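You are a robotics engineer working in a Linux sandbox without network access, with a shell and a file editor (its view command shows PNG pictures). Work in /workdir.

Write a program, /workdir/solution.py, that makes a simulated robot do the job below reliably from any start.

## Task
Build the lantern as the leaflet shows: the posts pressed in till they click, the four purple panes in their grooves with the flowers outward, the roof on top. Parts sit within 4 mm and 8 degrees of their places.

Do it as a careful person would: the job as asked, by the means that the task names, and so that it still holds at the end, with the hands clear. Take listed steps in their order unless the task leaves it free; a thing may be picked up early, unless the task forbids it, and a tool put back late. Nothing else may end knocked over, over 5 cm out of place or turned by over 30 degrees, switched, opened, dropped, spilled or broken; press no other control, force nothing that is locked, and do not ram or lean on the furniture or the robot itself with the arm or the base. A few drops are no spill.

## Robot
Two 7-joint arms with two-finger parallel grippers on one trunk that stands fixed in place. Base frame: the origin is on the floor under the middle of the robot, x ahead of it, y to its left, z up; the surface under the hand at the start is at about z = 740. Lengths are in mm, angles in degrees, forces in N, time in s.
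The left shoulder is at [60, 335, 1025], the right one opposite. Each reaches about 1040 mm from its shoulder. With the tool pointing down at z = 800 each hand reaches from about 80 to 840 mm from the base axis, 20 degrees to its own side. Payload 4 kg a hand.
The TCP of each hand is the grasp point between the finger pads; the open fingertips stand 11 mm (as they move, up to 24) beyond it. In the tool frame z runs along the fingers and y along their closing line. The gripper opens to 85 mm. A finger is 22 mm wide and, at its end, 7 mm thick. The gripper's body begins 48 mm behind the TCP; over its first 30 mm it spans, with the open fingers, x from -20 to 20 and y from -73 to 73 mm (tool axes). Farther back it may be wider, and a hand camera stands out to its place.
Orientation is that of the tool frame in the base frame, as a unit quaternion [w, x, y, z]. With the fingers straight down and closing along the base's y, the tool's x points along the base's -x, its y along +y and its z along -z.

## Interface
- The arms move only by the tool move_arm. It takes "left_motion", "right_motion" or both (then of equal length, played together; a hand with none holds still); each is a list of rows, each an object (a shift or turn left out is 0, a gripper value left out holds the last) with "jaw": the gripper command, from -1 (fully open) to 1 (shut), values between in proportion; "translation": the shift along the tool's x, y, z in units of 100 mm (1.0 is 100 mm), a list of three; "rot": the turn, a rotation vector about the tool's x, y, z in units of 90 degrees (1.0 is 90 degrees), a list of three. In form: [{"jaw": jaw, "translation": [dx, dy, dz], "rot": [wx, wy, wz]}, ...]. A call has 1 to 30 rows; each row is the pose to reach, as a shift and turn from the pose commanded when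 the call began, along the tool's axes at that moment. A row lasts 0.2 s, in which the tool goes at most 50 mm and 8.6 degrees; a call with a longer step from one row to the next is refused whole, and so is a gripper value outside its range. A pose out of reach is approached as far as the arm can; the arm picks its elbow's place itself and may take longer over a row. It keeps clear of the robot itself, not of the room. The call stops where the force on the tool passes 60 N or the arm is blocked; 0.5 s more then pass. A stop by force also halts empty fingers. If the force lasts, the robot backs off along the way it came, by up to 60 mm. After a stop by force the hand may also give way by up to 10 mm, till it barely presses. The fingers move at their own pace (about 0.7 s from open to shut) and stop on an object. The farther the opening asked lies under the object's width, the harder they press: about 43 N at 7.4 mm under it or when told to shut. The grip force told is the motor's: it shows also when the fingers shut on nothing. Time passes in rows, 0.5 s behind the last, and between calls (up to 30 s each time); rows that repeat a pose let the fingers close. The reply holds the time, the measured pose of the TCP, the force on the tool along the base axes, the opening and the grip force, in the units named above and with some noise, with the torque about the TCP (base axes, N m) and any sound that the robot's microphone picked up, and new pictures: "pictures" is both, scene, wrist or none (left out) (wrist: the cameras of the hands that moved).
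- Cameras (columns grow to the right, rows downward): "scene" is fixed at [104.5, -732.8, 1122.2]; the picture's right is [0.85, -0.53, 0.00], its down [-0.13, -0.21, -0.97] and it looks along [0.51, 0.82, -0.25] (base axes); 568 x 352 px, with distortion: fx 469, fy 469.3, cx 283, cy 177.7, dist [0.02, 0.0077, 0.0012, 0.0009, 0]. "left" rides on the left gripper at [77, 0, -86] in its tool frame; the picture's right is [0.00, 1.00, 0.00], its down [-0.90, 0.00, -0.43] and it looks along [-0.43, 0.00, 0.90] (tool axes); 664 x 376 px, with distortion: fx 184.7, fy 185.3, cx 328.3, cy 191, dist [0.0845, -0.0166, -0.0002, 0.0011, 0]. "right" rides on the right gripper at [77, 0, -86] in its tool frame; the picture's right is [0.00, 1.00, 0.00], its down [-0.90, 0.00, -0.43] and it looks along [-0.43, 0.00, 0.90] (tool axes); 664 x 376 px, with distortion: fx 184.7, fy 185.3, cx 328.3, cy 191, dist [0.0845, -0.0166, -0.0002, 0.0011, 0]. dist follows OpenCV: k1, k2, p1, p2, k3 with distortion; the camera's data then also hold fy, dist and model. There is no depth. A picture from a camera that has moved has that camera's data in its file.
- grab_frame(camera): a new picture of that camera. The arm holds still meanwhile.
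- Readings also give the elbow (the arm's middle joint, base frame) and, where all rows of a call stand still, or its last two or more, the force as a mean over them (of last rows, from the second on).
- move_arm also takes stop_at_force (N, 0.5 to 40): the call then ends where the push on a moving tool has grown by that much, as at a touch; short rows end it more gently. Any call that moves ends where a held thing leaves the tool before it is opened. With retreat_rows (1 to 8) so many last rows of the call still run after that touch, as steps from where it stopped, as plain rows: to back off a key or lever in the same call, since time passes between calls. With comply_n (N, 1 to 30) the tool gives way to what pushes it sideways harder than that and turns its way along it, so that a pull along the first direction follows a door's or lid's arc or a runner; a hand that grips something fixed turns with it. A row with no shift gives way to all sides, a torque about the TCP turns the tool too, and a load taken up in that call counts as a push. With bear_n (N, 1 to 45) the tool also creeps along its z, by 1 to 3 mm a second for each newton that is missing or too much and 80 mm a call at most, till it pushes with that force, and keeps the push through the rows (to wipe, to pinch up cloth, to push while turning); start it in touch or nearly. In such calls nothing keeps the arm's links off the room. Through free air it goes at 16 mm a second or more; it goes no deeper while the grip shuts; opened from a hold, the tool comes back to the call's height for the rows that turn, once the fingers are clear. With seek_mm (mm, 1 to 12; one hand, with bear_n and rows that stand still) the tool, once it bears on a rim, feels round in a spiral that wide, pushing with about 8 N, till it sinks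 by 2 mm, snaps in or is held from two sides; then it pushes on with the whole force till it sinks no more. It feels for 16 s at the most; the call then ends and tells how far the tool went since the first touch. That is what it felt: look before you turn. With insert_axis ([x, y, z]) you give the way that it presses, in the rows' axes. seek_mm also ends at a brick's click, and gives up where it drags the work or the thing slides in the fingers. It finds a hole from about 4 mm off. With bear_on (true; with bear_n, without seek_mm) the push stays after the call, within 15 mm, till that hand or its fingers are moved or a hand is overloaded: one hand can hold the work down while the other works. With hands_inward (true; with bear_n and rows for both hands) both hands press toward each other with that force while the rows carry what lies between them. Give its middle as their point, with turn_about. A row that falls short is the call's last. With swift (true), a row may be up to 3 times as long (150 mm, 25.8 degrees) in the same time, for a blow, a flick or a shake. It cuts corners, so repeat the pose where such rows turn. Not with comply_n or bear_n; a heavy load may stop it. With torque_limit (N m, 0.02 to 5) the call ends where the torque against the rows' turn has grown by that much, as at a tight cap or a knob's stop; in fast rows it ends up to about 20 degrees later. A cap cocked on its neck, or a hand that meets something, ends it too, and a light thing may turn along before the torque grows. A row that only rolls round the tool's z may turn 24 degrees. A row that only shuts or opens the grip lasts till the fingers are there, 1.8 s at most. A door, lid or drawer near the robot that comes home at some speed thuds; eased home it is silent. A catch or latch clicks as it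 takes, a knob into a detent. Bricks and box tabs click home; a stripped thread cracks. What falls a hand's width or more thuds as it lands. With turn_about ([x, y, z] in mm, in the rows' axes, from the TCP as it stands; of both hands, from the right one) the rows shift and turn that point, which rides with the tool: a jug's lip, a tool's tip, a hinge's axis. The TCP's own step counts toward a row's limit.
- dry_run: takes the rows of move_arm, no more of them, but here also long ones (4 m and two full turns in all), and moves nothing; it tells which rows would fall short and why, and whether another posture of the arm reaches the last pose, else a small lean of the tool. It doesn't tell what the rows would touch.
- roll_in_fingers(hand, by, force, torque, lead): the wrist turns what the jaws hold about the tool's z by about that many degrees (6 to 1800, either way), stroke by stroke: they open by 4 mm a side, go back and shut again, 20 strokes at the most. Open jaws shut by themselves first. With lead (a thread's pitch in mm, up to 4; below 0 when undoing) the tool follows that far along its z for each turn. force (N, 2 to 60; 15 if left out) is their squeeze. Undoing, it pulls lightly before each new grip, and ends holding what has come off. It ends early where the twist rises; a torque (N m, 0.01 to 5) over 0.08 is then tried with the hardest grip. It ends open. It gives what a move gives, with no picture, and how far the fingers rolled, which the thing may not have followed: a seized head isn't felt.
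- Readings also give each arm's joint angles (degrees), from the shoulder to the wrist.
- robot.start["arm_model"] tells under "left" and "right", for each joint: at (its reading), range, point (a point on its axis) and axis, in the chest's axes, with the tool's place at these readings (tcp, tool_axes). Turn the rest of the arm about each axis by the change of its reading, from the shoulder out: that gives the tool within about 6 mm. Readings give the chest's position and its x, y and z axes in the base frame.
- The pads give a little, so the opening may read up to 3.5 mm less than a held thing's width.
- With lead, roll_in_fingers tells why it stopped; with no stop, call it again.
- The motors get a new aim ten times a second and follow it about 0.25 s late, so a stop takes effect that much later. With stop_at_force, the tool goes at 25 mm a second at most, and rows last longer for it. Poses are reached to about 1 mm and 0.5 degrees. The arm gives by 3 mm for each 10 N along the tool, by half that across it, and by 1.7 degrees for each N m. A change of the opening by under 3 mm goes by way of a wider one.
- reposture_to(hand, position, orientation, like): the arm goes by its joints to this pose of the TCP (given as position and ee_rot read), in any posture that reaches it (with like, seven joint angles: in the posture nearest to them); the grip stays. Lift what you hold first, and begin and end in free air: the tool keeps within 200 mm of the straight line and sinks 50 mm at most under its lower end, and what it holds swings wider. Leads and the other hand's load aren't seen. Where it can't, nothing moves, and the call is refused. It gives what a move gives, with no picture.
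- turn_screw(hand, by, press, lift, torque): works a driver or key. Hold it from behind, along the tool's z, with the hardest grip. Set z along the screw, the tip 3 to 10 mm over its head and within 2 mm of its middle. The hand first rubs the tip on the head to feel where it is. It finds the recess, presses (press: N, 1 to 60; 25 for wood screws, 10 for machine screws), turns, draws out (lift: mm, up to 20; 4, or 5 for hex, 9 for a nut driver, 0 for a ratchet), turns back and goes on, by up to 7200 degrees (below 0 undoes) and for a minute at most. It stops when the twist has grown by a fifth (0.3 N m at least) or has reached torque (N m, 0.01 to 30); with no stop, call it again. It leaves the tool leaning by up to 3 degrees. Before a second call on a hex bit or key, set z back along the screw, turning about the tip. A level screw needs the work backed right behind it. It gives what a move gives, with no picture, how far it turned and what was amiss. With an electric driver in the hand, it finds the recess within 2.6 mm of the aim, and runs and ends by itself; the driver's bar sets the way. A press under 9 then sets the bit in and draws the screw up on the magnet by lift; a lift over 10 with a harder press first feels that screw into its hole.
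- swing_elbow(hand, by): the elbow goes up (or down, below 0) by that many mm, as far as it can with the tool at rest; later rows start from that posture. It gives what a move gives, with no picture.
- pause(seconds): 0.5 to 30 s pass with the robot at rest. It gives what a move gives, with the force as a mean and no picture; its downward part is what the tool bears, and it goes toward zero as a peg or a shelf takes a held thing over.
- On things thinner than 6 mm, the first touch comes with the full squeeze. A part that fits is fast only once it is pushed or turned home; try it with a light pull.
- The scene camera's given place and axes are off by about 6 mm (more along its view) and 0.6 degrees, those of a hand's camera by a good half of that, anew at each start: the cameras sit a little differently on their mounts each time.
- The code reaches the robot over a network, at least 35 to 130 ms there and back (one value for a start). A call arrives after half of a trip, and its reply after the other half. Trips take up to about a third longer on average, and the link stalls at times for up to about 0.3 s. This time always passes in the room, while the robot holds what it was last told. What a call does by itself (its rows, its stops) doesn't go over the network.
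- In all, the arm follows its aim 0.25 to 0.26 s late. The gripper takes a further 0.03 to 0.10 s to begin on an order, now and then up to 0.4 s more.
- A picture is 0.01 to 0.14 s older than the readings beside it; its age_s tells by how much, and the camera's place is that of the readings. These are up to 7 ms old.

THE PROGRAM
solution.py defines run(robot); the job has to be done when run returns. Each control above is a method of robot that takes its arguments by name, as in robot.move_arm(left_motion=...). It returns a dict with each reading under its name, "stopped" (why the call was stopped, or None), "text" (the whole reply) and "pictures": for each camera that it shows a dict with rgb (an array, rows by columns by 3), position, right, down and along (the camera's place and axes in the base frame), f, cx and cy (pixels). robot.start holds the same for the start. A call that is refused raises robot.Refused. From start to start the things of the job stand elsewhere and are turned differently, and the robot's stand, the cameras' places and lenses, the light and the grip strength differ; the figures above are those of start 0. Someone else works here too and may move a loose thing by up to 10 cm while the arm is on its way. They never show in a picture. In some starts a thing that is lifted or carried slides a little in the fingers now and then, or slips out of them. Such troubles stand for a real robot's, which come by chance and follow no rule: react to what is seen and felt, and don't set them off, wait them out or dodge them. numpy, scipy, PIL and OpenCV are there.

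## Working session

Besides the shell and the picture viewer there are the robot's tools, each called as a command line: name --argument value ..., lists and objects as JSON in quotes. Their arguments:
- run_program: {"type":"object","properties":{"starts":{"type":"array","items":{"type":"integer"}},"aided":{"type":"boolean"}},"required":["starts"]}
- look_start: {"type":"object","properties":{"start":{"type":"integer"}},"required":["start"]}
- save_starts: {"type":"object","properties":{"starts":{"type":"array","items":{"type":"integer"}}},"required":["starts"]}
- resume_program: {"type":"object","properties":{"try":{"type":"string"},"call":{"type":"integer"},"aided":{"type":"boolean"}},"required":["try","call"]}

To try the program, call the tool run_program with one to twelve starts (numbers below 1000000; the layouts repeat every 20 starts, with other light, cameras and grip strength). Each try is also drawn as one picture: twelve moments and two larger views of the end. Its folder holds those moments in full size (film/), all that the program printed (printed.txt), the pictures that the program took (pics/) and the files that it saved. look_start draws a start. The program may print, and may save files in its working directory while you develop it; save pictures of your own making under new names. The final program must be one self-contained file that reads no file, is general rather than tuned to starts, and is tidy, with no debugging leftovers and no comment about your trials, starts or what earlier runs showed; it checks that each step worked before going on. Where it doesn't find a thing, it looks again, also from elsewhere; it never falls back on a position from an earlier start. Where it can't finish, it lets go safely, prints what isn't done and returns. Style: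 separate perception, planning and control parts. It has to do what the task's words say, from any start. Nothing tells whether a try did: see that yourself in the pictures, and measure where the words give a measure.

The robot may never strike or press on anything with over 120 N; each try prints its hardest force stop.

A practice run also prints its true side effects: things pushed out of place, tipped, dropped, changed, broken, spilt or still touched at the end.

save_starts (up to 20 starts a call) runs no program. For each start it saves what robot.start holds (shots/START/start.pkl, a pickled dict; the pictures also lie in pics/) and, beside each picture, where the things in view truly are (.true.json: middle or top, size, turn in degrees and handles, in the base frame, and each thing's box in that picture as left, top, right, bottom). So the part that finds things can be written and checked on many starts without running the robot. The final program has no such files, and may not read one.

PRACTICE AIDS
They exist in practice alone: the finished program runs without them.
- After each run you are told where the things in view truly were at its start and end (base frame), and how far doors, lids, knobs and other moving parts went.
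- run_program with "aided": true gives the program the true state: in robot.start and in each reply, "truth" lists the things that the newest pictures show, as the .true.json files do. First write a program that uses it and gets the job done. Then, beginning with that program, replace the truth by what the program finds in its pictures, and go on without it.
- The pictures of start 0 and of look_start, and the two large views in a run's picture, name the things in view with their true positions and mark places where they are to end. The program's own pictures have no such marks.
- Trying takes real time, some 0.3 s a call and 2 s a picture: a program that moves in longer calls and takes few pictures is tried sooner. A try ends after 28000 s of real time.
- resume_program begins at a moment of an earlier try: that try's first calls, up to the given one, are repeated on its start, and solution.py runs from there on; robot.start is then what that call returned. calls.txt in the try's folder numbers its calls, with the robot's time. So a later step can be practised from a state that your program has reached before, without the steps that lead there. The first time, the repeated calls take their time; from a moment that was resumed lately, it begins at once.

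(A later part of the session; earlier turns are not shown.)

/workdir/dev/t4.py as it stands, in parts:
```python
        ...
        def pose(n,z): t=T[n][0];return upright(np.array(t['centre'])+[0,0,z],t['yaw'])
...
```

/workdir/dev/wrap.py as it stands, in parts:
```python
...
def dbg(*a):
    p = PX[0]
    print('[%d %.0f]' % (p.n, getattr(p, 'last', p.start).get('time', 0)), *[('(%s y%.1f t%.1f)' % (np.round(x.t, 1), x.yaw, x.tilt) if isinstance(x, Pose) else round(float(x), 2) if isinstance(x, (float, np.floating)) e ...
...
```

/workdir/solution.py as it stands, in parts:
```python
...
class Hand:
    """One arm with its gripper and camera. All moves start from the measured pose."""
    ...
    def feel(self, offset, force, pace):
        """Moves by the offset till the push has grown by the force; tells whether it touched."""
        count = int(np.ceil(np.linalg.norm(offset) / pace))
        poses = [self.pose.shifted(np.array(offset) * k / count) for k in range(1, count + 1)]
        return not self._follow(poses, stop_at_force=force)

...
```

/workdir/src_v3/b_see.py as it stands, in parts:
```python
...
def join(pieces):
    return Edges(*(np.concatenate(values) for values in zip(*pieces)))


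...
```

```bash
cd /workdir; grep -n -A8 "def roof_lookout" src_v2/d_plan.py; grep -n -B3 -A25 "def line_up" src_v2/f_job.py | grep -n -i "roof"; sed -n 55,131p src/b_see.py; sed -n 205,230p src/b_see.py; cat dev/resume.py dev/state.py | head -80
```

```text
14:200-            if step.shape is ROOF:
15:201-                lookout = lookout.shifted(roof_look_offset(hand.space, lookout))
20:206-            if step.shape is ROOF:
25:211-                if hand.clicked or step.shape is ROOF or self.lantern_stayed(view):
    """A picture of a hand's camera, with the tool's pose and opening at that time."""

    def __init__(self, picture, tcp, opening, camera):
        self.rgb = np.asarray(picture["rgb"], np.float32)
        self.focal = np.array([picture["f"], picture.get("fy", picture["f"])])
        self.centre = np.array([picture["cx"], picture["cy"]])
        self.distortion = np.asarray(picture.get("dist", np.zeros(5)), float)
        axes = np.column_stack([picture[k] for k in ("right", "down", "along")])
        self.tool = Pose(tcp, Rotation.from_matrix(axes).as_matrix() @ CAMERA_AXES.T)
        self.fingers = Part(Shape("fingers", None, finger_boxes(opening)), self.tool)
        self.camera = camera

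    def eye(self, error=None):
        error = self.camera.error if error is None else error
        return self.tool @ Pose(CAMERA_PLACE, CAMERA_AXES).nudged(error)

    def project(self, points, error=None):
        q = self.eye(error).inverse()(points)
        x, y = (np.clip(q[..., k] / np.maximum(q[..., 2], 1.0), -1.9, 1.9) for k in (0, 1))
        k1, k2, p1, p2, k3 = self.distortion
        r2 = x * x + y * y
        gain = 1 + r2 * (k1 + r2 * (k2 + r2 * k3))
        bent = np.stack([x * gain + 2 * p1 * x * y + p2 * (r2 + 2 * x * x),
                         y * gain + 2 * p2 * x * y + p1 * (r2 + 2 * y * y)], -1)
        return bent * self.focal + self.centre

    def rays(self, pixels):
        """The directions of the sight lines through the pixels."""
        flat = cv2.undistortPoints(((pixels - self.centre) / self.focal)[:, None], np.eye(3), self.distortion)
        return unit(np.column_stack([flat[:, 0], np.ones(len(pixels))])) @ self.eye().R.T

    def cast(self, pixels, z):
        """Where the sight lines through the pixels reach the height z."""
        eye, rays = self.eye().t, self.rays(pixels)
        return eye + rays * (z - eye[2]) / np.minimum(rays[:, 2:], -1e-3)

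    def shows(self, points, covers=()):
        """Which points lie in the picture, hidden neither by the fingers nor by the covers."""
        eye, pixels = self.eye(), self.project(points)
        seen = np.all((pixels > 4) & (pixels < np.array(self.rgb.shape[1::-1]) - 5), -1)
        seen &= (points - eye.t) @ eye.R[:, 2] > 20
        return seen & ~hidden(eye.t, points, [self.fingers, *covers])

    def sample(self, pixels):
        pixels = pixels.astype(np.float32)
        return cv2.remap(self.rgb, pixels[..., 0], pixels[..., 1], cv2.INTER_CUBIC,
                         borderMode=cv2.BORDER_REPLICATE)

    def likeness(self, rgb, colours):
        """How well pixel values match any of the named colours, from 0 to 1."""
        tone, best = tones(rgb) - self.camera.table_tone, 0
        for low, high in (COLOURS[name] for name in colours.split()):
            inside = np.minimum(tone - low, high - tone) / COLOUR_SOFTNESS + .5
            best = np.maximum(best, np.clip(inside, 0, 1).prod(-1))
        return np.float32(best)

    def open_area(self, covers=()):
        """A mask of the picture without the fingers and the covers."""
        mask = np.ones(self.rgb.shape[:2], np.float32)
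        for shape, pose in [self.fingers, *covers]:
            for low, high in shape.boxes:
                outline = cv2.convexHull(np.int32(self.project(pose(grid_in_box(low, high, 30)))))
                cv2.fillConvexPoly(mask, outline, 0)
        return mask


# =============================================================================
# Perception: what each part's edges look like
# =============================================================================

# An edge is a step from inside to outside in a mix of the colours, or a thin line.
DARK, BRIGHT, WHITE, AMBER, ANY_STEP, DARK_LINE, BRIGHT_LINE = range(7)
EDGE_COLOURS = np.array([[0, 1, 0], [-.5, -.5, 0], [0, -.3, -.7], [-.3, 0, .8], [0, 0, 0],
                         [.5, .5, 0], [-.5, -.5, 0]], np.float32)

Edges = namedtuple("Edges", "points tangents outward kinds")

def corners():
    return [SOCKET_OFFSET * (out + along) for out, along in sides()]


def base_edges(eye):
    pieces = prism_outline(eye, PLATE_HALF, -BASE_HEIGHT, 0, DARK)
    for corner in corners():
        pieces += square(corner, SOCKET_HALF, DARK)
    return join(pieces)


def post_edges(eye):
    pieces = prism_outline(eye, POST_HALF, -POST_BODY, 0, ANY_STEP, 4.0, ends=(-1,))
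    pieces += cylinder_outline(eye, PIN_RADIUS, 1, PIN_HEIGHT - 3.5, AMBER, 1.0, ends=())
    for out, along in sides():
        if unit(eye + POST_BODY / 2 * Z) @ out > .15:
            face = POST_HALF * out
            pieces.append(segment(face - (MOUTH_DEPTH + 3) * Z, face - (POST_BODY - 3) * Z,
                                  along, DARK_LINE, 4.0))
        for side in (-1, 1) if eye[2] > 20 and unit(eye) @ out > -.25 else ():
            lip = side * MOUTH_HALF * along
            pieces.append(segment(lip + (CORE_HALF + .5) * out, lip + (POST_HALF - 1) * out,
                                  -side * along, BRIGHT, .8))
    return join(pieces)



def restore(self):
    st=PX[0].start;s=min(STATE.items(),key=lambda kv:abs(kv[0][0]-st['time'])+abs(kv[0][1]-st['left_position'][0]))[1]
    dbg('case',s['name']);sc=self.scene
    for k,h in self.hands.items(): h.camera.error=np.array(s['err'][k]);h.camera.table_tone=np.array(s['tone'][k])
    sc.base=upright(s['base'][:3],s['base'][3]);steps=leaflet(sc.base,self.spaces)
    n=6 if s['drops'][0]=='pane' else 4
    sc.built=steps[:n];self.to_do=[p.shape for p in steps[n:]]
    for shape in (POST,CANDLE,SHADE,PANE,ROOF):
        poses=[upright(p[:3],p[3]) for p in s['stock'][shape.name]]
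        if shape.name in HOLDERS: sc.holders+=[Part(HOLDERS[shape.name],p) for p in poses]
        if shape in self.to_do: sc.loose+=[Part(shape,p) for p in poses[s['drops'].count(shape.name):]]
    self.hand=self.hands[s['side']]
    return s,steps[n:]
def truth(reply,name): return [t for t in reply.get('truth') or [] if name in t['name']]

STATE={(349.9, 339): {'name': '018_start0:135', 'err': {'left': [0.27, 2.0, -3.74, -0.11, -0.0, -0.21], 'right': [3.64, 1.81, 2.52, -0.46, 0.28, -0.26]}, 'tone': {'left': [0.24500000476837158, -0.34700000286102295, 5.0289998054504395], 'right': [0.20900000631809235, -0.3230000138282776, 5.215000152587891]}, 'base': [541.9, 12.7, 758.0, 41.3], 'stock': {'post': [[405.0, 297.2, 884.9, -6.5], [414.0, 371.7, 884.8, -5.8], [479.5, 288.3, 884.7, -6.3], [488.4, 362.8, 884.6, -5.5]], 'candle': [[381.4, 109.8, 739.1, -0.0]], 'shade': [[612.3, 491.5, 746.5, 0.0]], 'roof': [[643.2, 266.6, 747.9, 84.8]], 'pane': [[433.5, -230.0, 810.8, 82.4], [499.5, -269.0, 811.2, 82.3], [573.3, -248.5, 811.6, 82.5], [637.7, -287.2, 812.7, 82.5]]}, 'drops': ['pane'], 'at': [498.1, -110.3, 1023.9], 'side': 'right'}, (378.7, 339): {'name': '018_start0:145', 'err': {'left': [0.27, 2.0, -3.74, -0.11, -0.0, -0.21], 'right': [3.64, 1.81, 2.52, -0.46, 0.28, -0.26]}, 'tone': {'left': [0.24500000476837158, -0.34700000286102295, 5.0289998054504395], 'right': [0.20900000631809235, -0.3230000138282776, 5.215000152587891]}, 'base': [541.9, 12.7, 758.0, 41.3], 'stock': {'post': [[405.0, 297.2, 884.9, -6.5], [414.0, 371.7, 884.8, -5.8], [479.5, 288.3, 884.7, -6.3], [488.4, 362.8, 884.6, -5.5]], 'candle': [[381.4, 109.8, 739.1, -0.0]], 'shade': [[612.3, 491.5, 746.5, 0.0]], 'roof': [[643.2, 266.6, 747.9, 84.8]], 'pane': [[433.5, -230.0, 810.8, 82.4], [499.5, -269.0, 811.2, 82.3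], [573.3, -248.5, 811.6, 82.5], [637.7, -287.2, 812.7, 82.5]]}, 'drops': ['pane', 'pane'], 'at': [551.1, -133.7, 1020.3], 'side': 'right'}, (408.7, 339): {'name': '018_start0:155', 'err': {'left': [0.27, 2.0, -3.74, -0.11, -0.0, -0.21], 'right': [3.64, 1.81, 2.52, -0.46, 0.28, -0.26]}, 'tone': {'left': [0.24500000476837158, -0.34700000286102295, 5.0289998054504395], 'right': [0.20900000631809235, -0.3230000138282776, 5.215000152587891]}, 'base': [541.9, 12.7, 758.0, 41.3], 'stock': {'post': [[405.0, 297.2, 884.9, -6.5], [414.0, 371.7, 884.8, -5.8], [479.5, 288.3, 884.7, -6.3], [488.4, 362.8, 884.6, -5.5]], 'candle': [[381.4, 109.8, 739.1, -0.0]], 'shade': [[612.3, 491.5, 746.5, 0.0]], 'roof': [[643.2, 266.6, 747.9, 84.8]], 'pane': [[433.5, -230.0, 810.8, 82.4], [499.5, -269.0, 811.2, 82.3], [573.3, -248.5, 811.6, 82.5], [637.7, -287.2, 812.7, 82.5]]}, 'drops': ['pane', 'pane', 'pane'], 'at': [509.6, 19.7, 1023.0], 'side': 'right'}, (437.4, 339): {'name': '018_start0:165', 'err': {'left': [0.27, 2.0, -3.74, -0.11, -0.0, -0.21], 'right': [3.64, 1.81, 2.52, -0.46, 0.28, -0.26]}, 'tone': {'left': [0.24500000476837158, -0.34700000286102295, 5.0289998054504395], 'right': [0.20900000631809235, -0.3230000138282776, 5.215000152587891]}, 'base': [541.9, 12.7, 758.0, 41.3], 'stock': {'post': [[405.0, 297.2, 884.9, -6.5], [414.0, 371.7, 884.8, -5.8], [479.5, 288.3, 884.7, -6.3], [488.4, 362.8, 884.6, -5.5]], 'candle': [[381.4, 109.8, 739.1, -0.0]], 'shade': [[612.3, 491.5, 746.5, 0.0]], 'roof': [[643.2, 266.6, 747.9, 84.8]], 'pane': [[433.5, -230.0, 810.8, 82.4], [499.5, -269.0, 811.2, 82.3], [573.3, -248.5, 811.6, 82.5], [637.7, -287.2, 812.7, 82.5]]}, 'drops': ['pane', 'pane', 'pane', 'pane'], 'at': [511.3, -61.3, 1023.1], 'side': 'right'}, (356.9, 342): {'name': '018_start1:133',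 'err': {'left': [-1.98, 2.2, -2.26, 0.12, -0.12, 0.47], 'right': [-3.06, 3.52, 3.64, -0.51, 0.14, -0.18]}, 'tone': {'left': [0.16899999976158142, -0.29499998688697815, 5.085000038146973], 'right': [0.1850000023841858, -0.2930000126361847, 5.067999839782715]}, 'base': [363.9, 18.7, 758.0, 23.8], 'stock': {'post': [[333.0, 286.7, 884.7, -3.5], [339.8, 361.2, 884.8, -3.9], [407.7, 279.5, 884.8, -1.7], [414.3, 354.4, 884.7, -3.7]], 'candle': [[363.9, 437.3, 747.6, 0.1]], 'shade': [[462.6, 448.9, 748.0, -0.0]], 'roof': [[532.6, 260.4, 748.0, 79.8]], 'pane': [[328.5, -217.1, 810.8, 81.3], [392.4, -257.2, 810.3, 81.7], [466.1, -237.6, 810.5, 81.5], [531.7, -277.8, 811.3, 81.3]]}, 'drops': ['pane'], 'at': [369.0, -109.7, 1023.2], 'side': 'right'}, (397.4, 342): {'name': '018_start1:146', 'err': {'left': [-1.98, 2.2, -2.26, 0.12, -0.12, 0.47], 'right': [-3.06, 3.52, 3.64, -0.51, 0.14, -0.18]}, 'tone': {'left': [0.16899999976158142, -0.29499998688697815, 5.085000038146973], 'right': [0.1850000023841858, -0.2930000126361847, 5.067999839782715]}, 'base': [363.9, 18.7, 758.0, 23.8], 'stock': {'post': [[333.0, 286.7, 884.7, -3.5], [339.8, 361.2, 884.8, -3.9], [407.7, 279.5, 884.8, -1.7], [414.3, 354.4, 884.7, -3.7]], 'candle': [[363.9, 437.3, 747.6, 0.1]], 'shade': [[462.6, 448.9, 748.0, -0.0]], 'roof': [[532.6, 260.4, 748.0, 79.8]], 'pane': [[328.5, -217.1, 810.8, 81.3], [392.4, -257.2, 810.3, 81.7], [466.1, -237.6, 810.5, 81.5], [531.7, -277.8, 811.3, 81.3]]}, 'drops': ['pane', 'pane'], 'at': [391.4, -154.7, 1024.1], 'side': 'right'}, (433.5, 342): {'name': '018_start1:158', 'err': {'left': [-1.98, 2.2, -2.26, 0.12, -0.12, 0.47], 'right': [-3.06, 3.52, 3.64, -0.51, 0.14, -0.18]}, 'tone': {'left': [0.16899999976158142, -0.29499998688697815, 5.085000038146973], 'right': [0.1850000023841858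, -0.2930000126361847, 5.067999839782715]}, 'base': [363.9, 18.7, 758.0, 23.8], 'stock': {'post': [[333.0, 286.7, 884.7, -3.5], [339.8, 361.2, 884.8, -3.9], [407.7, 279.5, 884.8, -1.7], [414.3, 354.4, 884.7, -3.7]], 'candle': [[363.9, 437.3, 747.6, 0.1]], 'shade': [[462.6, 448.9, 748.0, -0.0]], 'roof': [[532.6, 260.4, 748.0, 79.8]], 'pane': [[328.5, -217.1, 810.8, 81.3], [392.4, -257.2, 810.3, 81.7], [466.1, -237.6, 810.5, 81.5], [531.7, -277.8, 811.3, 81.3]]}, 'drops': ['pane', 'pane', 'pane'], 'at': [337.3, 75.8, 1021.6], 'side': 'right'}, (462.6, 342): {'name': '018_start1:168', 'err': {'left': [-1.98, 2.2, -2.26, 0.12, -0.12, 0.47], 'right': [-3.06, 3.52, 3.64, -0.51, 0.14, -0.18]}, 'tone': {'left': [0.16899999976158142, -0.29499998688697815, 5.085000038146973], 'right': [0.1850000023841858, -0.2930000126361847, 5.067999839782715]}, 'base': [363.9, 18.7, 758.0, 23.8], 'stock': {'post': [[333.0, 286.7, 884.7, -3.5], [339.8, 361.2, 884.8, -3.9], [407.7, 279.5, 884.8, -1.7], [414.3, 354.4, 884.7, -3.7]], 'candle': [[363.9, 437.3, 747.6, 0.1]], 'shade': [[462.6, 448.9, 748.0, -0.0]], 'roof': [[532.6, 260.4, 748.0, 79.8]], 'pane': [[328.5, -217.1, 810.8, 81.3], [392.4, -257.2, 810.3, 81.7], [466.1, -237.6, 810.5, 81.5], [531.7, -277.8, 811.3, 81.3]]}, 'drops': ['pane', 'pane', 'pane', 'pane'], 'at': [301.8, -8.0, 1024.9], 'side': 'right'}, (367.6, 342): {'name': '018_start3:141', 'err': {'left': [-1.3, 3.05, 6.61, -0.05, 0.25, 0.11], 'right': [-1.19, -3.3, -0.22, -0.11, 0.4, -0.54]}, 'tone': {'left': [0.1940000057220459, -0.2919999957084656, 5.165999889373779], 'right': [0.19300000369548798, -0.2529999911785126, 5.104000091552734]}, 'base': [512.2, 74.1, 758.0, 49.8], 'stock': {'post': [[469.6, 439.7, 884.7, 2.6], [469.7, 364.9, 884.8, 0.4], [544.9, 439.8, 884.6, -0.2], [544.9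, 364.9, 884.6, -0.2]], 'candle': [[487.7, 280.6, 739.4, -0.0]], 'shade': [[527.0, 672.8, 739.5, -0.0]], 'roof': [[733.7, 496.8, 748.2, 62.0]], 'pane': [[506.7, -128.7, 811.9, 79.8], [571.2, -171.1, 811.1, 79.8], [644.6, -153.8, 812.0, 79.5], [708.1, -196.0, 811.8, 79.7]]}, 'drops': ['pane'], 'at': [528.0, -67.0, 1021.8], 'side': 'right'}, (396.4, 342): {'name': '018_start3:151', 'err': {'left': [-1.3, 3.05, 6.61, -0.05, 0.25, 0.11], 'right': [-1.19, -3.3, -0.22, -0.11, 0.4, -0.54]}, 'tone': {'left': [0.1940000057220459, -0.2919999957084656, 5.165999889373779], 'right': [0.19300000369548798, -0.2529999911785126, 5.104000091552734]}, 'base': [512.2, 74.1, 758.0, 49.8], 'stock': {'post': [[469.6, 439.7, 884.7, 2.6], [469.7, 364.9, 884.8, 0.4], [544.9, 439.8, 884.6, -0.2], [544.9, 364.9, 884.6, -0.2]], 'candle': [[487.7, 280.6, 739.4, -0.0]], 'shade': [[527.0, 672.8, 739.5, -0.0]], 'roof': [[733.7, 496.8, 748.2, 62.0]], 'pane': [[506.7, -128.7, 811.9, 79.8], [571.2, -171.1, 811.1, 79.8], [644.6, -153.8, 812.0, 79.5], [708.1, -196.0, 811.8, 79.7]]}, 'drops': ['pane', 'pane'], 'at': [557.3, -26.0, 1022.8], 'side': 'right'}, (423.9, 342): {'name': '018_start3:161', 'err': {'left': [-1.3, 3.05, 6.61, -0.05, 0.25, 0.11], 'right': [-1.19, -3.3, -0.22, -0.11, 0.4, -0.54]}, 'tone': {'left': [0.1940000057220459, -0.2919999957084656, 5.165999889373779], 'right': [0.19300000369548798, -0.2529999911785126, 5.104000091552734]}, 'base': [512.2, 74.1, 758.0, 49.8], 'stock': {'post': [[469.6, 439.7, 884.7, 2.6], [469.7, 364.9, 884.8, 0.4], [544.9, 439.8, 884.6, -0.2], [544.9, 364.9, 884.6, -0.2]], 'candle': [[487.7, 280.6, 739.4, -0.0]], 'shade': [[527.0, 672.8, 739.5, -0.0]], 'roof': [[733.7, 496.8, 748.2, 62.0]], 'pane': [[506.7, -128.7, 811.9, 79.8], [571.2, -171.1, 811.1, 79.8], [644.6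, -153.8, 812.0, 79.5], [708.1, -196.0, 811.8, 79.7]]}, 'drops': ['pane', 'pane', 'pane'], 'at': < truncated 28563 characters >05.8, 811.6, 95.2], [659.9, -229.1, 812.8, 95.3]]}, 'drops': ['candle'], 'at': [529.6, 19.9, 948.2], 'side': 'left'}, (322.7, 490): {'name': '026_start8:114', 'err': {'left': [3.77, -1.31, 4.27, -0.28, 0.28, -0.36], 'right': [3.45, 1.03, -7.2, 0.06, 0.17, -0.44]}, 'tone': {'left': [0.22599999606609344, -0.3240000009536743, 5.191999912261963], 'right': [0.23100000619888306, -0.3540000021457672, 5.065999984741211]}, 'base': [557.2, -1.2, 758.0, 14.4], 'stock': {'post': [[457.7, 353.6, 884.7, 1.9], [458.7, 278.7, 884.7, -0.2], [532.7, 354.8, 884.5, 1.6], [533.9, 279.7, 884.6, 0.0]], 'candle': [[386.0, 140.2, 739.7, 0.0]], 'shade': [[563.2, 174.5, 739.3, -0.0]], 'roof': [[681.7, 374.4, 748.0, 76.8]], 'pane': [[448.0, -218.7, 811.3, 95.2], [521.1, -242.0, 811.3, 95.1], [588.6, -205.8, 811.6, 95.2], [659.9, -229.1, 812.8, 95.3]]}, 'drops': ['candle', 'shade'], 'at': [558.2, 0.6, 967.0], 'side': 'left'}, (255.0, 340): {'name': '026_start9:93', 'err': {'left': [-0.02, -1.75, -0.78, 0.32, 0.4, -0.27], 'right': [-5.58, -0.05, -3.0, -0.02, 0.23, 0.24]}, 'tone': {'left': [0.21899999678134918, -0.33399999141693115, 5.063000202178955], 'right': [0.16599999368190765, -0.2930000126361847, 5.079999923706055]}, 'base': [431.0, 85.9, 758.0, 32.6], 'stock': {'post': [[319.1, 264.2, 885.0, 0.2], [319.1, 339.3, 885.0, -0.4], [393.7, 339.1, 884.7, 1.3], [394.0, 264.3, 884.9, -0.9]], 'candle': [[324.5, 571.6, 739.7, 0.2]], 'shade': [[260.8, 112.3, 742.8, 0.0]], 'roof': [[605.7, 371.6, 746.0, 7.7]], 'pane': [[335.9, -159.9, 811.1, 96.8], [410.2, -180.7, 811.1, 96.7], [548.9, -164.9, 811.2, 97.3]]}, 'drops': ['candle'], 'at': [414.7, 162.2, 948.7], 'side': 'left'}, (285.0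, 363): {'name': '026_start9:103', 'err': {'left': [-0.02, -1.75, -0.78, 0.32, 0.4, -0.27], 'right': [-5.58, -0.05, -3.0, -0.02, 0.23, 0.24]}, 'tone': {'left': [0.21899999678134918, -0.33399999141693115, 5.063000202178955], 'right': [0.16599999368190765, -0.2930000126361847, 5.079999923706055]}, 'base': [431.0, 85.9, 758.0, 32.6], 'stock': {'post': [[319.1, 264.2, 885.0, 0.2], [319.1, 339.3, 885.0, -0.4], [393.7, 339.1, 884.7, 1.3], [394.0, 264.3, 884.9, -0.9]], 'candle': [[324.5, 571.6, 739.7, 0.2]], 'shade': [[260.8, 112.3, 742.8, 0.0]], 'roof': [[605.7, 371.6, 746.0, 7.7]], 'pane': [[335.9, -159.9, 811.1, 96.8], [410.2, -180.7, 811.1, 96.7], [548.9, -164.9, 811.2, 97.3]]}, 'drops': ['candle', 'shade'], 'at': [430.8, 86.5, 970.0], 'side': 'left'}, (277.6, 457): {'name': '026_start11:98', 'err': {'left': [5.7, 2.07, -0.48, 0.01, 0.11, 0.2], 'right': [-0.62, 0.4, -6.4, -0.16, 0.02, -0.26]}, 'tone': {'left': [0.19300000369548798, -0.28700000047683716, 5.140999794006348], 'right': [0.20999999344348907, -0.3140000104904175, 5.11299991607666]}, 'base': [529.6, 43.8, 758.0, 32.1], 'stock': {'post': [[469.8, 315.4, 884.8, 0.2], [469.9, 390.5, 884.7, 0.7], [544.8, 390.5, 884.6, 0.9], [544.9, 315.5, 884.6, 0.4]], 'candle': [[557.8, 536.6, 747.5, 0.0]], 'shade': [[463.3, 222.1, 739.1, 0.0]], 'roof': [[680.7, 346.4, 748.7, 37.0]], 'pane': [[494.6, -200.2, 810.5, 82.0], [560.6, -239.8, 810.7, 82.0], [633.1, -219.0, 812.0, 81.9], [698.7, -258.2, 811.8, 82.3]]}, 'drops': ['candle'], 'at': [541.1, 271.3, 949.4], 'side': 'left'}, (318.5, 459): {'name': '026_start11:110', 'err': {'left': [5.7, 2.07, -0.48, 0.01, 0.11, 0.2], 'right': [-0.62, 0.4, -6.4, -0.16, 0.02, -0.26]}, 'tone': {'left': [0.19300000369548798, -0.28700000047683716, 5.140999794006348], 'right': [0.20999999344348907, -0.3140000104904175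, 5.11299991607666]}, 'base': [529.6, 43.8, 758.0, 32.1], 'stock': {'post': [[469.8, 315.4, 884.8, 0.2], [469.9, 390.5, 884.7, 0.7], [544.8, 390.5, 884.6, 0.9], [544.9, 315.5, 884.6, 0.4]], 'candle': [[557.8, 536.6, 747.5, 0.0]], 'shade': [[463.3, 222.1, 739.1, 0.0]], 'roof': [[680.7, 346.4, 748.7, 37.0]], 'pane': [[494.6, -200.2, 810.5, 82.0], [560.6, -239.8, 810.7, 82.0], [633.1, -219.0, 812.0, 81.9], [698.7, -258.2, 811.8, 82.3]]}, 'drops': ['candle', 'shade'], 'at': [527.8, 42.7, 966.1], 'side': 'left'}, (265.1, 357): {'name': '026_start12:92', 'err': {'left': [0.28, 1.99, -1.55, 0.28, 0.05, 0.01], 'right': [0.76, 3.49, 0.47, 0.06, 0.08, -0.18]}, 'tone': {'left': [0.18400000035762787, -0.29899999499320984, 5.285999774932861], 'right': [0.23199999332427979, -0.32199999690055847, 5.091000080108643]}, 'base': [426.5, -14.1, 758.0, 36.1], 'stock': {'post': [[270.3, 291.3, 884.9, -0.7], [270.3, 216.2, 885.0, -0.7], [345.1, 216.0, 884.9, 1.5], [345.1, 291.1, 884.8, 1.2]], 'candle': [[266.3, 530.0, 741.6, 0.2]], 'shade': [[244.3, 41.0, 743.8, 0.0]], 'roof': [[512.6, 344.3, 748.5, 40.7]], 'pane': [[285.7, -251.0, 810.8, 90.0], [356.5, -280.6, 811.0, 89.5], [425.9, -250.2, 810.4, 90.2], [495.5, -280.0, 810.7, 89.9]]}, 'drops': ['candle'], 'at': [418.3, 22.5, 948.3], 'side': 'left'}, (296.4, 370): {'name': '026_start12:102', 'err': {'left': [0.28, 1.99, -1.55, 0.28, 0.05, 0.01], 'right': [0.76, 3.49, 0.47, 0.06, 0.08, -0.18]}, 'tone': {'left': [0.18400000035762787, -0.29899999499320984, 5.285999774932861], 'right': [0.23199999332427979, -0.32199999690055847, 5.091000080108643]}, 'base': [426.5, -14.1, 758.0, 36.1], 'stock': {'post': [[270.3, 291.3, 884.9, -0.7], [270.3, 216.2, 885.0, -0.7], [345.1, 216.0, 884.9, 1.5], [345.1, 291.1, 884.8, 1.2]], 'candle': [[266.3, 530.0, 741.6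, 0.2]], 'shade': [[244.3, 41.0, 743.8, 0.0]], 'roof': [[512.6, 344.3, 748.5, 40.7]], 'pane': [[285.7, -251.0, 810.8, 90.0], [356.5, -280.6, 811.0, 89.5], [425.9, -250.2, 810.4, 90.2], [495.5, -280.0, 810.7, 89.9]]}, 'drops': ['candle', 'shade'], 'at': [427.5, -14.8, 968.4], 'side': 'left'}, (263.4, 383): {'name': '026_start13:93', 'err': {'left': [1.54, -1.7, 8.26, 0.03, 0.04, 0.14], 'right': [3.74, 0.29, -0.08, 0.15, -0.3, -0.03]}, 'tone': {'left': [0.20499999821186066, -0.3059999942779541, 5.039000034332275], 'right': [0.19300000369548798, -0.3370000123977661, 5.043000221252441]}, 'base': [446.9, 46.6, 758.0, 30.4], 'stock': {'post': [[383.7, 292.0, 884.9, 6.8], [394.0, 217.9, 884.8, 6.0], [457.9, 302.5, 884.8, 7.8], [468.2, 228.2, 884.7, 6.5]], 'candle': [[372.9, 433.4, 747.9, 0.1]], 'shade': [[445.7, 369.9, 748.0, 0.0]], 'roof': [[640.2, 356.1, 747.6, 0.8]], 'pane': [[384.7, -283.5, 811.6, 92.9], [454.8, -310.4, 810.6, 93.1], [524.6, -277.0, 810.4, 93.2], [596.7, -304.0, 811.0, 93.7]]}, 'drops': ['candle'], 'at': [447.9, 45.5, 951.1], 'side': 'left'}, (294.0, 384): {'name': '026_start13:103', 'err': {'left': [1.54, -1.7, 8.26, 0.03, 0.04, 0.14], 'right': [3.74, 0.29, -0.08, 0.15, -0.3, -0.03]}, 'tone': {'left': [0.20499999821186066, -0.3059999942779541, 5.039000034332275], 'right': [0.19300000369548798, -0.3370000123977661, 5.043000221252441]}, 'base': [446.9, 46.6, 758.0, 30.4], 'stock': {'post': [[383.7, 292.0, 884.9, 6.8], [394.0, 217.9, 884.8, 6.0], [457.9, 302.5, 884.8, 7.8], [468.2, 228.2, 884.7, 6.5]], 'candle': [[372.9, 433.4, 747.9, 0.1]], 'shade': [[445.7, 369.9, 748.0, 0.0]], 'roof': [[640.2, 356.1, 747.6, 0.8]], 'pane': [[384.7, -283.5, 811.6, 92.9], [454.8, -310.4, 810.6, 93.1], [524.6, -277.0, 810.4, 93.2], [596.7, -304.0, 811.0, 93.7]]}, 'drops': ['candle',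 'shade'], 'at': [449.7, 49.3, 969.9], 'side': 'left'}, (282.0, 315): {'name': '026_start14:90', 'err': {'left': [0.64, 2.12, 0.89, -0.13, -0.68, 0.19], 'right': [-1.43, -1.8, 0.74, 0.07, -0.34, -0.06]}, 'tone': {'left': [0.1940000057220459, -0.31299999356269836, 5.0269999504089355], 'right': [0.22100000083446503, -0.2980000078678131, 5.110000133514404]}, 'base': [358.8, -71.4, 758.0, 74.2], 'stock': {'post': [[270.8, 291.3, 884.4, 0.2], [271.0, 215.7, 884.8, 0.4], [345.4, 215.5, 884.6, 3.7], [345.7, 290.9, 884.4, 2.1]], 'candle': [[245.8, 498.9, 738.2, 0.0]], 'shade': [[258.6, 103.2, 739.0, -0.0]], 'roof': [[464.9, 418.2, 748.4, 5.7]], 'pane': [[292.4, -266.2, 812.0, 88.3], [362.7, -297.2, 811.2, 87.7], [501.4, -302.0, 810.5, 88.4]]}, 'drops': ['candle'], 'at': [359.0, -72.2, 949.7], 'side': 'left'}, (314.4, 316): {'name': '026_start14:100', 'err': {'left': [0.64, 2.12, 0.89, -0.13, -0.68, 0.19], 'right': [-1.43, -1.8, 0.74, 0.07, -0.34, -0.06]}, 'tone': {'left': [0.1940000057220459, -0.31299999356269836, 5.0269999504089355], 'right': [0.22100000083446503, -0.2980000078678131, 5.110000133514404]}, 'base': [358.8, -71.4, 758.0, 74.2], 'stock': {'post': [[270.8, 291.3, 884.4, 0.2], [271.0, 215.7, 884.8, 0.4], [345.4, 215.5, 884.6, 3.7], [345.7, 290.9, 884.4, 2.1]], 'candle': [[245.8, 498.9, 738.2, 0.0]], 'shade': [[258.6, 103.2, 739.0, -0.0]], 'roof': [[464.9, 418.2, 748.4, 5.7]], 'pane': [[292.4, -266.2, 812.0, 88.3], [362.7, -297.2, 811.2, 87.7], [501.4, -302.0, 810.5, 88.4]]}, 'drops': ['candle', 'shade'], 'at': [359.8, -72.4, 969.3], 'side': 'left'}, (245.2, 422): {'name': '026_start16:87', 'err': {'left': [1.17, 1.24, -2.28, -0.2, 0.59, 0.36], 'right': [-4.07, -1.71, 2.91, -0.17, 0.17, -0.67]}, 'tone': {'left': [0.27399998903274536, -0.3700000047683716, 5.070000171661377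], 'right': [0.2160000056028366, -0.33000001311302185, 5.169000148773193]}, 'base': [490.5, 63.2, 758.0, 3.4], 'stock': {'post': [[362.1, 351.5, 884.7, 6.5], [369.3, 276.8, 884.7, 5.9], [436.8, 358.5, 884.7, 7.3], [444.0, 283.8, 884.7, 6.2]], 'candle': [[618.7, 421.9, 746.6, -0.1]], 'shade': [[420.6, 520.1, 745.7, 0.3]], 'roof': [[578.8, 258.2, 748.5, 83.0]], 'pane': [[411.0, -193.2, 811.3, 88.4], [480.3, -224.9, 811.3, 88.4], [551.5, -196.6, 811.6, 88.4], [620.1, -228.3, 812.9, 88.6]]}, 'drops': ['candle'], 'at': [491.3, 64.0, 951.7], 'side': 'left'}, (277.3, 403): {'name': '026_start16:97', 'err': {'left': [1.17, 1.24, -2.28, -0.2, 0.59, 0.36], 'right': [-4.07, -1.71, 2.91, -0.17, 0.17, -0.67]}, 'tone': {'left': [0.27399998903274536, -0.3700000047683716, 5.070000171661377], 'right': [0.2160000056028366, -0.33000001311302185, 5.169000148773193]}, 'base': [490.5, 63.2, 758.0, 3.4], 'stock': {'post': [[362.1, 351.5, 884.7, 6.5], [369.3, 276.8, 884.7, 5.9], [436.8, 358.5, 884.7, 7.3], [444.0, 283.8, 884.7, 6.2]], 'candle': [[618.7, 421.9, 746.6, -0.1]], 'shade': [[420.6, 520.1, 745.7, 0.3]], 'roof': [[578.8, 258.2, 748.5, 83.0]], 'pane': [[411.0, -193.2, 811.3, 88.4], [480.3, -224.9, 811.3, 88.4], [551.5, -196.6, 811.6, 88.4], [620.1, -228.3, 812.9, 88.6]]}, 'drops': ['candle', 'shade'], 'at': [478.4, 142.0, 967.5], 'side': 'left'}, (288.9, 502): {'name': '026_start17:98', 'err': {'left': [2.24, 2.63, 8.47, 0.09, 0.26, 0.41], 'right': [1.73, -1.79, 2.37, -0.01, 0.32, -0.01]}, 'tone': {'left': [0.1860000044107437, -0.28600001335144043, 5.065000057220459], 'right': [0.20499999821186066, -0.3140000104904175, 5.104000091552734]}, 'base': [565.7, -9.8, 758.0, 72.6], 'stock': {'post': [[400.1, 162.2, 884.7, 0.6], [400.9, 237.0, 884.8, 1.2], [475.2, 161.3, 884.5, 1.0], [476.0, 236.3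, 884.7, 0.9]], 'candle': [[405.3, -5.0, 739.5, -0.2]], 'shade': [[510.2, 381.9, 748.0, -0.0]], 'roof': [[648.4, 306.3, 748.6, 74.5]], 'pane': [[436.0, -355.9, 811.2, 80.4], [500.5, -397.8, 811.2, 80.3], [575.2, -379.5, 811.0, 80.2], [638.5, -420.5, 811.9, 80.6]]}, 'drops': ['candle'], 'at': [567.8, -8.2, 945.5], 'side': 'left'}, (318.8, 485): {'name': '026_start17:108', 'err': {'left': [2.24, 2.63, 8.47, 0.09, 0.26, 0.41], 'right': [1.73, -1.79, 2.37, -0.01, 0.32, -0.01]}, 'tone': {'left': [0.1860000044107437, -0.28600001335144043, 5.065000057220459], 'right': [0.20499999821186066, -0.3140000104904175, 5.104000091552734]}, 'base': [565.7, -9.8, 758.0, 72.6], 'stock': {'post': [[400.1, 162.2, 884.7, 0.6], [400.9, 237.0, 884.8, 1.2], [475.2, 161.3, 884.5, 1.0], [476.0, 236.3, 884.7, 0.9]], 'candle': [[405.3, -5.0, 739.5, -0.2]], 'shade': [[510.2, 381.9, 748.0, -0.0]], 'roof': [[648.4, 306.3, 748.6, 74.5]], 'pane': [[436.0, -355.9, 811.2, 80.4], [500.5, -397.8, 811.2, 80.3], [575.2, -379.5, 811.0, 80.2], [638.5, -420.5, 811.9, 80.6]]}, 'drops': ['candle', 'shade'], 'at': [557.6, 70.9, 964.6], 'side': 'left'}, (254.3, 471): {'name': '026_start18:95', 'err': {'left': [-1.55, 3.42, 0.95, -0.48, 0.16, -0.27], 'right': [2.76, -1.21, 4.05, -0.29, 0.38, 0.14]}, 'tone': {'left': [0.17399999499320984, -0.28999999165534973, 5.045000076293945], 'right': [0.1860000044107437, -0.29600000381469727, 5.176000118255615]}, 'base': [538.9, 13.1, 758.0, 39.3], 'stock': {'post': [[449.3, 314.0, 885.0, -0.5], [449.5, 238.9, 884.9, 0.9], [524.3, 314.7, 884.6, -0.4], [524.7, 239.5, 884.6, 0.3]], 'candle': [[381.7, 56.5, 740.1, -0.0]], 'shade': [[550.6, 374.0, 747.0, -0.0]], 'roof': [[687.0, 371.9, 747.3, 1.7]], 'pane': [[445.4, -218.9, 811.2, 83.3], [512.3, -256.9, 810.9, 83.2], [585.9, -235.0, 811.2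, 83.5], [650.8, -272.4, 812.4, 83.6]]}, 'drops': ['candle'], 'at': [538.7, 12.6, 951.2], 'side': 'left'}, (293.0, 466): {'name': '026_start18:108', 'err': {'left': [-1.55, 3.42, 0.95, -0.48, 0.16, -0.27], 'right': [2.76, -1.21, 4.05, -0.29, 0.38, 0.14]}, 'tone': {'left': [0.17399999499320984, -0.28999999165534973, 5.045000076293945], 'right': [0.1860000044107437, -0.29600000381469727, 5.176000118255615]}, 'base': [538.9, 13.1, 758.0, 39.3], 'stock': {'post': [[449.3, 314.0, 885.0, -0.5], [449.5, 238.9, 884.9, 0.9], [524.3, 314.7, 884.6, -0.4], [524.7, 239.5, 884.6, 0.3]], 'candle': [[381.7, 56.5, 740.1, -0.0]], 'shade': [[550.6, 374.0, 747.0, -0.0]], 'roof': [[687.0, 371.9, 747.3, 1.7]], 'pane': [[445.4, -218.9, 811.2, 83.3], [512.3, -256.9, 810.9, 83.2], [585.9, -235.0, 811.2, 83.5], [650.8, -272.4, 812.4, 83.6]]}, 'drops': ['candle', 'shade'], 'at': [542.9, 156.3, 971.7], 'side': 'left'}, (253.4, 429): {'name': '026_start19:93', 'err': {'left': [0.03, 1.28, 5.51, 0.32, 0.4, -0.09], 'right': [2.05, 1.03, 1.47, -0.39, -0.1, -0.34]}, 'tone': {'left': [0.20499999821186066, -0.32899999618530273, 5.117000102996826], 'right': [0.23000000417232513, -0.33799999952316284, 5.001999855041504]}, 'base': [497.9, 32.3, 758.0, 33.8], 'stock': {'post': [[375.4, 275.8, 885.0, -1.6], [375.6, 350.6, 885.0, 0.6], [450.2, 275.5, 884.8, -0.8], [450.5, 350.5, 884.8, 1.2]], 'candle': [[306.1, 337.6, 740.0, 0.1]], 'shade': [[470.6, 495.1, 748.4, 0.0]], 'roof': [[594.3, 344.9, 748.2, 13.5]], 'pane': [[366.2, -209.3, 812.2, 89.9], [434.5, -238.9, 811.0, 90.2], [505.1, -208.7, 811.3, 90.2], [575.8, -238.5, 811.3, 90.2]]}, 'drops': ['candle'], 'at': [495.4, 30.6, 950.5], 'side': 'left'}, (282.2, 401): {'name': '026_start19:103', 'err': {'left': [0.03, 1.28, 5.51, 0.32, 0.4, -0.09], 'right': [2.05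, 1.03, 1.47, -0.39, -0.1, -0.34]}, 'tone': {'left': [0.20499999821186066, -0.32899999618530273, 5.117000102996826], 'right': [0.23000000417232513, -0.33799999952316284, 5.001999855041504]}, 'base': [497.9, 32.3, 758.0, 33.8], 'stock': {'post': [[375.4, 275.8, 885.0, -1.6], [375.6, 350.6, 885.0, 0.6], [450.2, 275.5, 884.8, -0.8], [450.5, 350.5, 884.8, 1.2]], 'candle': [[306.1, 337.6, 740.0, 0.1]], 'shade': [[470.6, 495.1, 748.4, 0.0]], 'roof': [[594.3, 344.9, 748.2, 13.5]], 'pane': [[366.2, -209.3, 812.2, 89.9], [434.5, -238.9, 811.0, 90.2], [505.1, -208.7, 811.3, 90.2], [575.8, -238.5, 811.3, 90.2]]}, 'drops': ['candle', 'shade'], 'at': [485.3, 262.0, 967.1], 'side': 'left'}}
```

```bash
cd /workdir/runs; python3 - <<'EOF'
import glob,re
import numpy as np
for pat in ('02[0-9]_*','030_*','032_*'):
  out=[]
  for f in sorted(glob.glob(pat+'/dbg.txt')):
    L=open(f).read().split('\n')
    idx=[i for i,l in enumerate(L) if 'inspect pane' in l]
    if len(idx)<4: continue
    i=idx[-1]
    tr=lambda l:[float(x) for x in re.findall(r'-?\d+\.?\d*',l.split('track')[1])]
    prev=[l for l in L[:i] if ' track ' in l][-1]
    nxt=[l for l in L[i:] if ' track ' in l]
    if not nxt: continue
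    a,b=tr(prev),tr(nxt[0])
    n=sum(' felt' in l for l in L[i:])
    out.append((f.split('/')[0],round(b[0]-a[0],1),round(b[1]-a[1],1),round(b[3]-a[3],1),b[5],int(b[6]),n))
  print(pat,len(out))
  for o in out[-24:]: print('  ',*o)
EOF
```

```text
02[0-9]_* 0
030_* 7
   030_start201 -0.2 -0.1 0.0 0.92 284 1
   030_start202 -1.1 -1.4 0.0 0.89 394 1
   030_start203 1.1 0.3 -0.1 0.94 280 2
   030_start204 0.1 0.8 0.1 0.92 284 1
   030_start205 -0.2 -0.5 -0.1 0.89 676 0
   030_start206 -0.2 -0.5 -0.2 0.92 315 1
   030_start207 0.7 -0.7 -0.1 0.88 997 0
032_* 3
   032_start123 -0.8 -0.8 0.2 0.92 268 1
   032_start126 -2.0 -0.8 -0.2 0.68 275 10
   032_start132 -3.0 -0.8 -0.4 0.73 306 19
```

```bash
cd /workdir; grep -h -A7 "def roof_look_offset" src_v2/d_plan.py; cd runs; python3 - <<'EOF'
import glob,re
import numpy as np
out=[]
for f in sorted(glob.glob('0[01]*/dbg.txt')):
    L=open(f).read().split('\n')
    idx=[i for i,l in enumerate(L) if 'inspect pane' in l]
    if len(idx)<4 or not any('inspect roof' in l for l in L): continue
    i=idx[-1]
    tr=lambda l:[float(x) for x in re.findall(r'-?\d+\.?\d*',l.split('track')[1])]
    prev=[l for l in L[:i] if ' track ' in l][-1]
    nxt=[l for l in L[i:] if ' track ' in l]
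    if not nxt: continue
    a,b=tr(prev),tr(nxt[0])
    n=sum(' felt' in l for l in L[i:])
    out.append((f.split('/')[0],round(b[0]-a[0],1),round(b[1]-a[1],1),round(b[3]-a[3],1),b[5],n))
print(len(out))
print('; '.join(' '.join(map(str,o)) for o in out[-45:]))
EOF
```

```text
def roof_look_offset(space, tool):
    """The shift that takes a held roof out of the camera's sight of the lantern."""
    return min((220 * tool.R[:, 1] * sign for sign in (-1, 1)), key=lambda way: way @ (tool.t - space.shoulder))


def reach_margin(spaces, base):
    """How far inside the arms' reach the hardest step of the building lies."""
    margins = []
39
010_start40 0.2 -0.3 -0.1 0.95 1; 010_start43 0.9 0.1 0.0 0.92 2; 010_start44 0.2 1.0 0.2 0.96 1; 011_start46 -0.4 -0.2 -0.1 0.9 1; 011_start47 -0.6 -0.3 -0.2 0.93 1; 011_start48 -0.3 -0.3 0.0 0.93 1; 011_start49 0.0 0.7 0.2 0.9 1; 011_start50 0.1 -0.7 0.1 0.91 1; 011_start51 0.5 -0.8 -0.1 0.94 1; 011_start52 0.0 -1.3 -0.4 0.89 1; 011_start54 0.2 0.0 -0.1 0.93 1; 011_start56 0.5 0.6 0.0 0.93 1; 011_start57 -0.3 -0.4 -0.3 0.91 1; 014_start45 -0.7 -0.9 -0.2 0.92 1; 014_start53 0.4 0.3 0.3 0.89 1; 014_start55 0.5 -0.2 -0.2 0.93 1; 014_start58 0.0 -0.9 -0.1 0.94 1; 014_start59 0.6 -0.2 0.2 0.92 1; 014_start61 -1.4 -0.7 -0.3 0.9 2; 014_start63 1.0 0.7 0.1 0.92 1; 014_start64 0.1 1.5 0.2 0.96 1; 014_start65 -0.1 -0.3 0.0 0.97 1; 014_start66 -0.2 -0.4 0.0 0.93 1; 015_start60 0.6 -0.2 -0.1 0.96 1; 015_start62 0.6 -0.3 0.2 0.86 1; 015_start63 0.5 0.5 0.0 0.89 6; 015_start67 0.3 0.0 -0.1 0.96 1; 015_start68 0.4 -0.7 0.1 0.91 1; 015_start69 0.5 0.2 0.2 0.88 1; 015_start70 0.1 -1.0 0.0 0.94 1; 015_start71 0.3 -0.2 0.0 0.91 1; 015_start72 -1.4 -2.3 -0.7 0.88 1; 015_start74 0.6 0.6 0.1 0.93 1; 015_start76 0.0 -0.2 -0.1 0.93 1; 015_start77 0.3 -0.1 -0.2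 0.92 13; 016_start0 -49.5 -36.5 3.5 0.16 1; 016_start11 -2.3 -18.1 3.9 0.37 1; 016_start2 47.2 25.5 6.8 0.17 1; 016_start7 34.3 44.1 10.8 0.16 1
```

```bash
cd /workdir/dev; cat build.py | head -30; cat > xr.py <<'EOF'
def run(robot):
    h=Hand(robot,'left')
    print('start',h.pose.t,h.force)
    for f in (6,9,12):
        t=h.feel(-8*Z,f,1.3)
        print(f,t,h.pose.t.round(1),h.force, h.opening)
EOF
python3 build.py xr.py; tail -22 ../solution.py | head -14
```

```text
import sys,re
names=['a_head','b_see','c_find','c2_scene','d_plan','e_ctl','f_job']
s=''.join(open(f'/workdir/src/{n}.py').read() for n in names)
if sys.argv[1:]==['final']:
    s=''.join(l for l in s.splitlines(True) if not l.lstrip().startswith('dbg('))
    assert 'dbg' not in s
else:
    s+='\nCALLS,SECS=900,2400\n'+''.join(open(f).read() for f in sys.argv[1:])+open('/workdir/dev/wrap.py').read()
compile(s,'solution.py','exec')
open('/workdir/solution.py','w').write(s);print(len(s.splitlines()),'lines')
2051 lines
        f = getattr(s._r, name)
        def g(**kw):
            s.n += 1
            if s.n > s.calls or _time.time() > s.end: raise _Budget()
            o = f(**kw); s.last = o
            s.log.append((name, kw, s._strip(o) if isinstance(o, dict) else o))
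            if isinstance(o, dict) and ('heard' in o.get('text', '') or o.get('stopped')):
                dbg('  >>', *[l for l in o['text'].split('\n') if 'heard' in l], (o.get('stopped') or '').replace('the force on the tool changed by as much as was asked', 'TOUCH').split(';')[0])
            return o
        return g
PX = [None]; _F = open('dbg.txt', 'w')
def dbg(*a):
    p = PX[0]
    print('[%d %.0f]' % (p.n, getattr(p, 'last', p.start).get('time', 0)), *[('(%s y%.1f t%.1f)' % (np.round(x.t, 1), x.yaw, x.tilt) if isinstance(x, Pose) else round(float(x), 2) if isinstance(x, (float, np.floating)) else x) for x in a], file=_F, flush=True)
```

resume_program --try "032_start132" --call 182

```text
start 132: the program ran to its end; ended at 488 s after 3 calls; force stops 0; side effects: lantern roof is still touched; picture: runs/033_start132/film.png
truly, at the start (base frame, mm): lantern base middle [426.0, -14.0, 751.0], turned -144.0 degrees; battery candle middle [267.0, 529.0, 760.0], turned 47.0 degrees; amber shade middle [243.0, 40.0, 770.0], turned -53.0 degrees; purple pane middle [285.0, -250.0, 812.0], turned -90.0 degrees; purple pane middle [355.0, -280.0, 812.0], turned -90.0 degrees; purple pane middle [425.0, -250.0, 812.0], turned -90.0 degrees; purple pane middle [495.0, -281.0, 812.0], turned -90.0 degrees; lantern roof middle [513.0, 345.0, 771.0], turned 41.0 degrees; grooved post middle [270.0, 290.0, 821.0], turned -90.0 degrees; grooved post middle [270.0, 215.0, 821.0], turned -90.0 degrees; grooved post middle [345.0, 290.0, 821.0], turned -90.0 degrees; grooved post middle [345.0, 215.0, 821.0], turned -90.0 degrees; pane board middle [401.0, -303.0, 754.0], turned -90.0 degrees; lantern leaflet middle [696.0, -134.0, 873.0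], turned -83.0 degrees; post board middle [390.0, 310.0, 750.0], turned -90.0 degrees
truly, at the end (base frame, mm): lantern base middle [423.0, -17.0, 751.0], turned -144.0 degrees; battery candle middle [422.0, -17.0, 778.0], turned -46.0 degrees; amber shade middle [423.0, -16.0, 788.0], turned -33.0 degrees; purple pane middle [475.0, 20.0, 818.0], turned 126.0 degrees; purple pane middle [459.0, -70.0, 818.0], turned 36.0 degrees; purple pane middle [386.0, 36.0, 818.0], turned -144.0 degrees; purple pane middle [370.0, -54.0, 818.0], turned -54.0 degrees; lantern roof middle [422.0, -17.0, 905.0], turned -54.0 degrees; grooved post middle [513.0, -32.0, 818.0], turned -144.0 degrees; grooved post middle [408.0, -107.0, 818.0], turned -145.0 degrees; grooved post middle [437.0, 73.0, 818.0], turned -144.0 degrees; grooved post middle [333.0, -2.0, 818.0], turned -144.0 degrees; lantern leaflet middle [696.0, -134.0, 873.0], turned -83.0 degrees; pane board middle [400.0, -303.0, 754.0], turned -90.0 degrees; post board middle [390.0, 310.0, 750.0], turned -90.0 degrees
start [422.8 -16.4 936.5] [ 0.7  0.2 -1.4]
6 True [423.2 -16.4 935.3] [ 1.9  2.  -1.4] 24.7
9 True [422.3 -16.7 931.3] [ 0.8  1.4 -0.4] 24.7
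12 True [422.4 -16.7 931.3] [ 0.7 -0.3  0.4] 24.7
```

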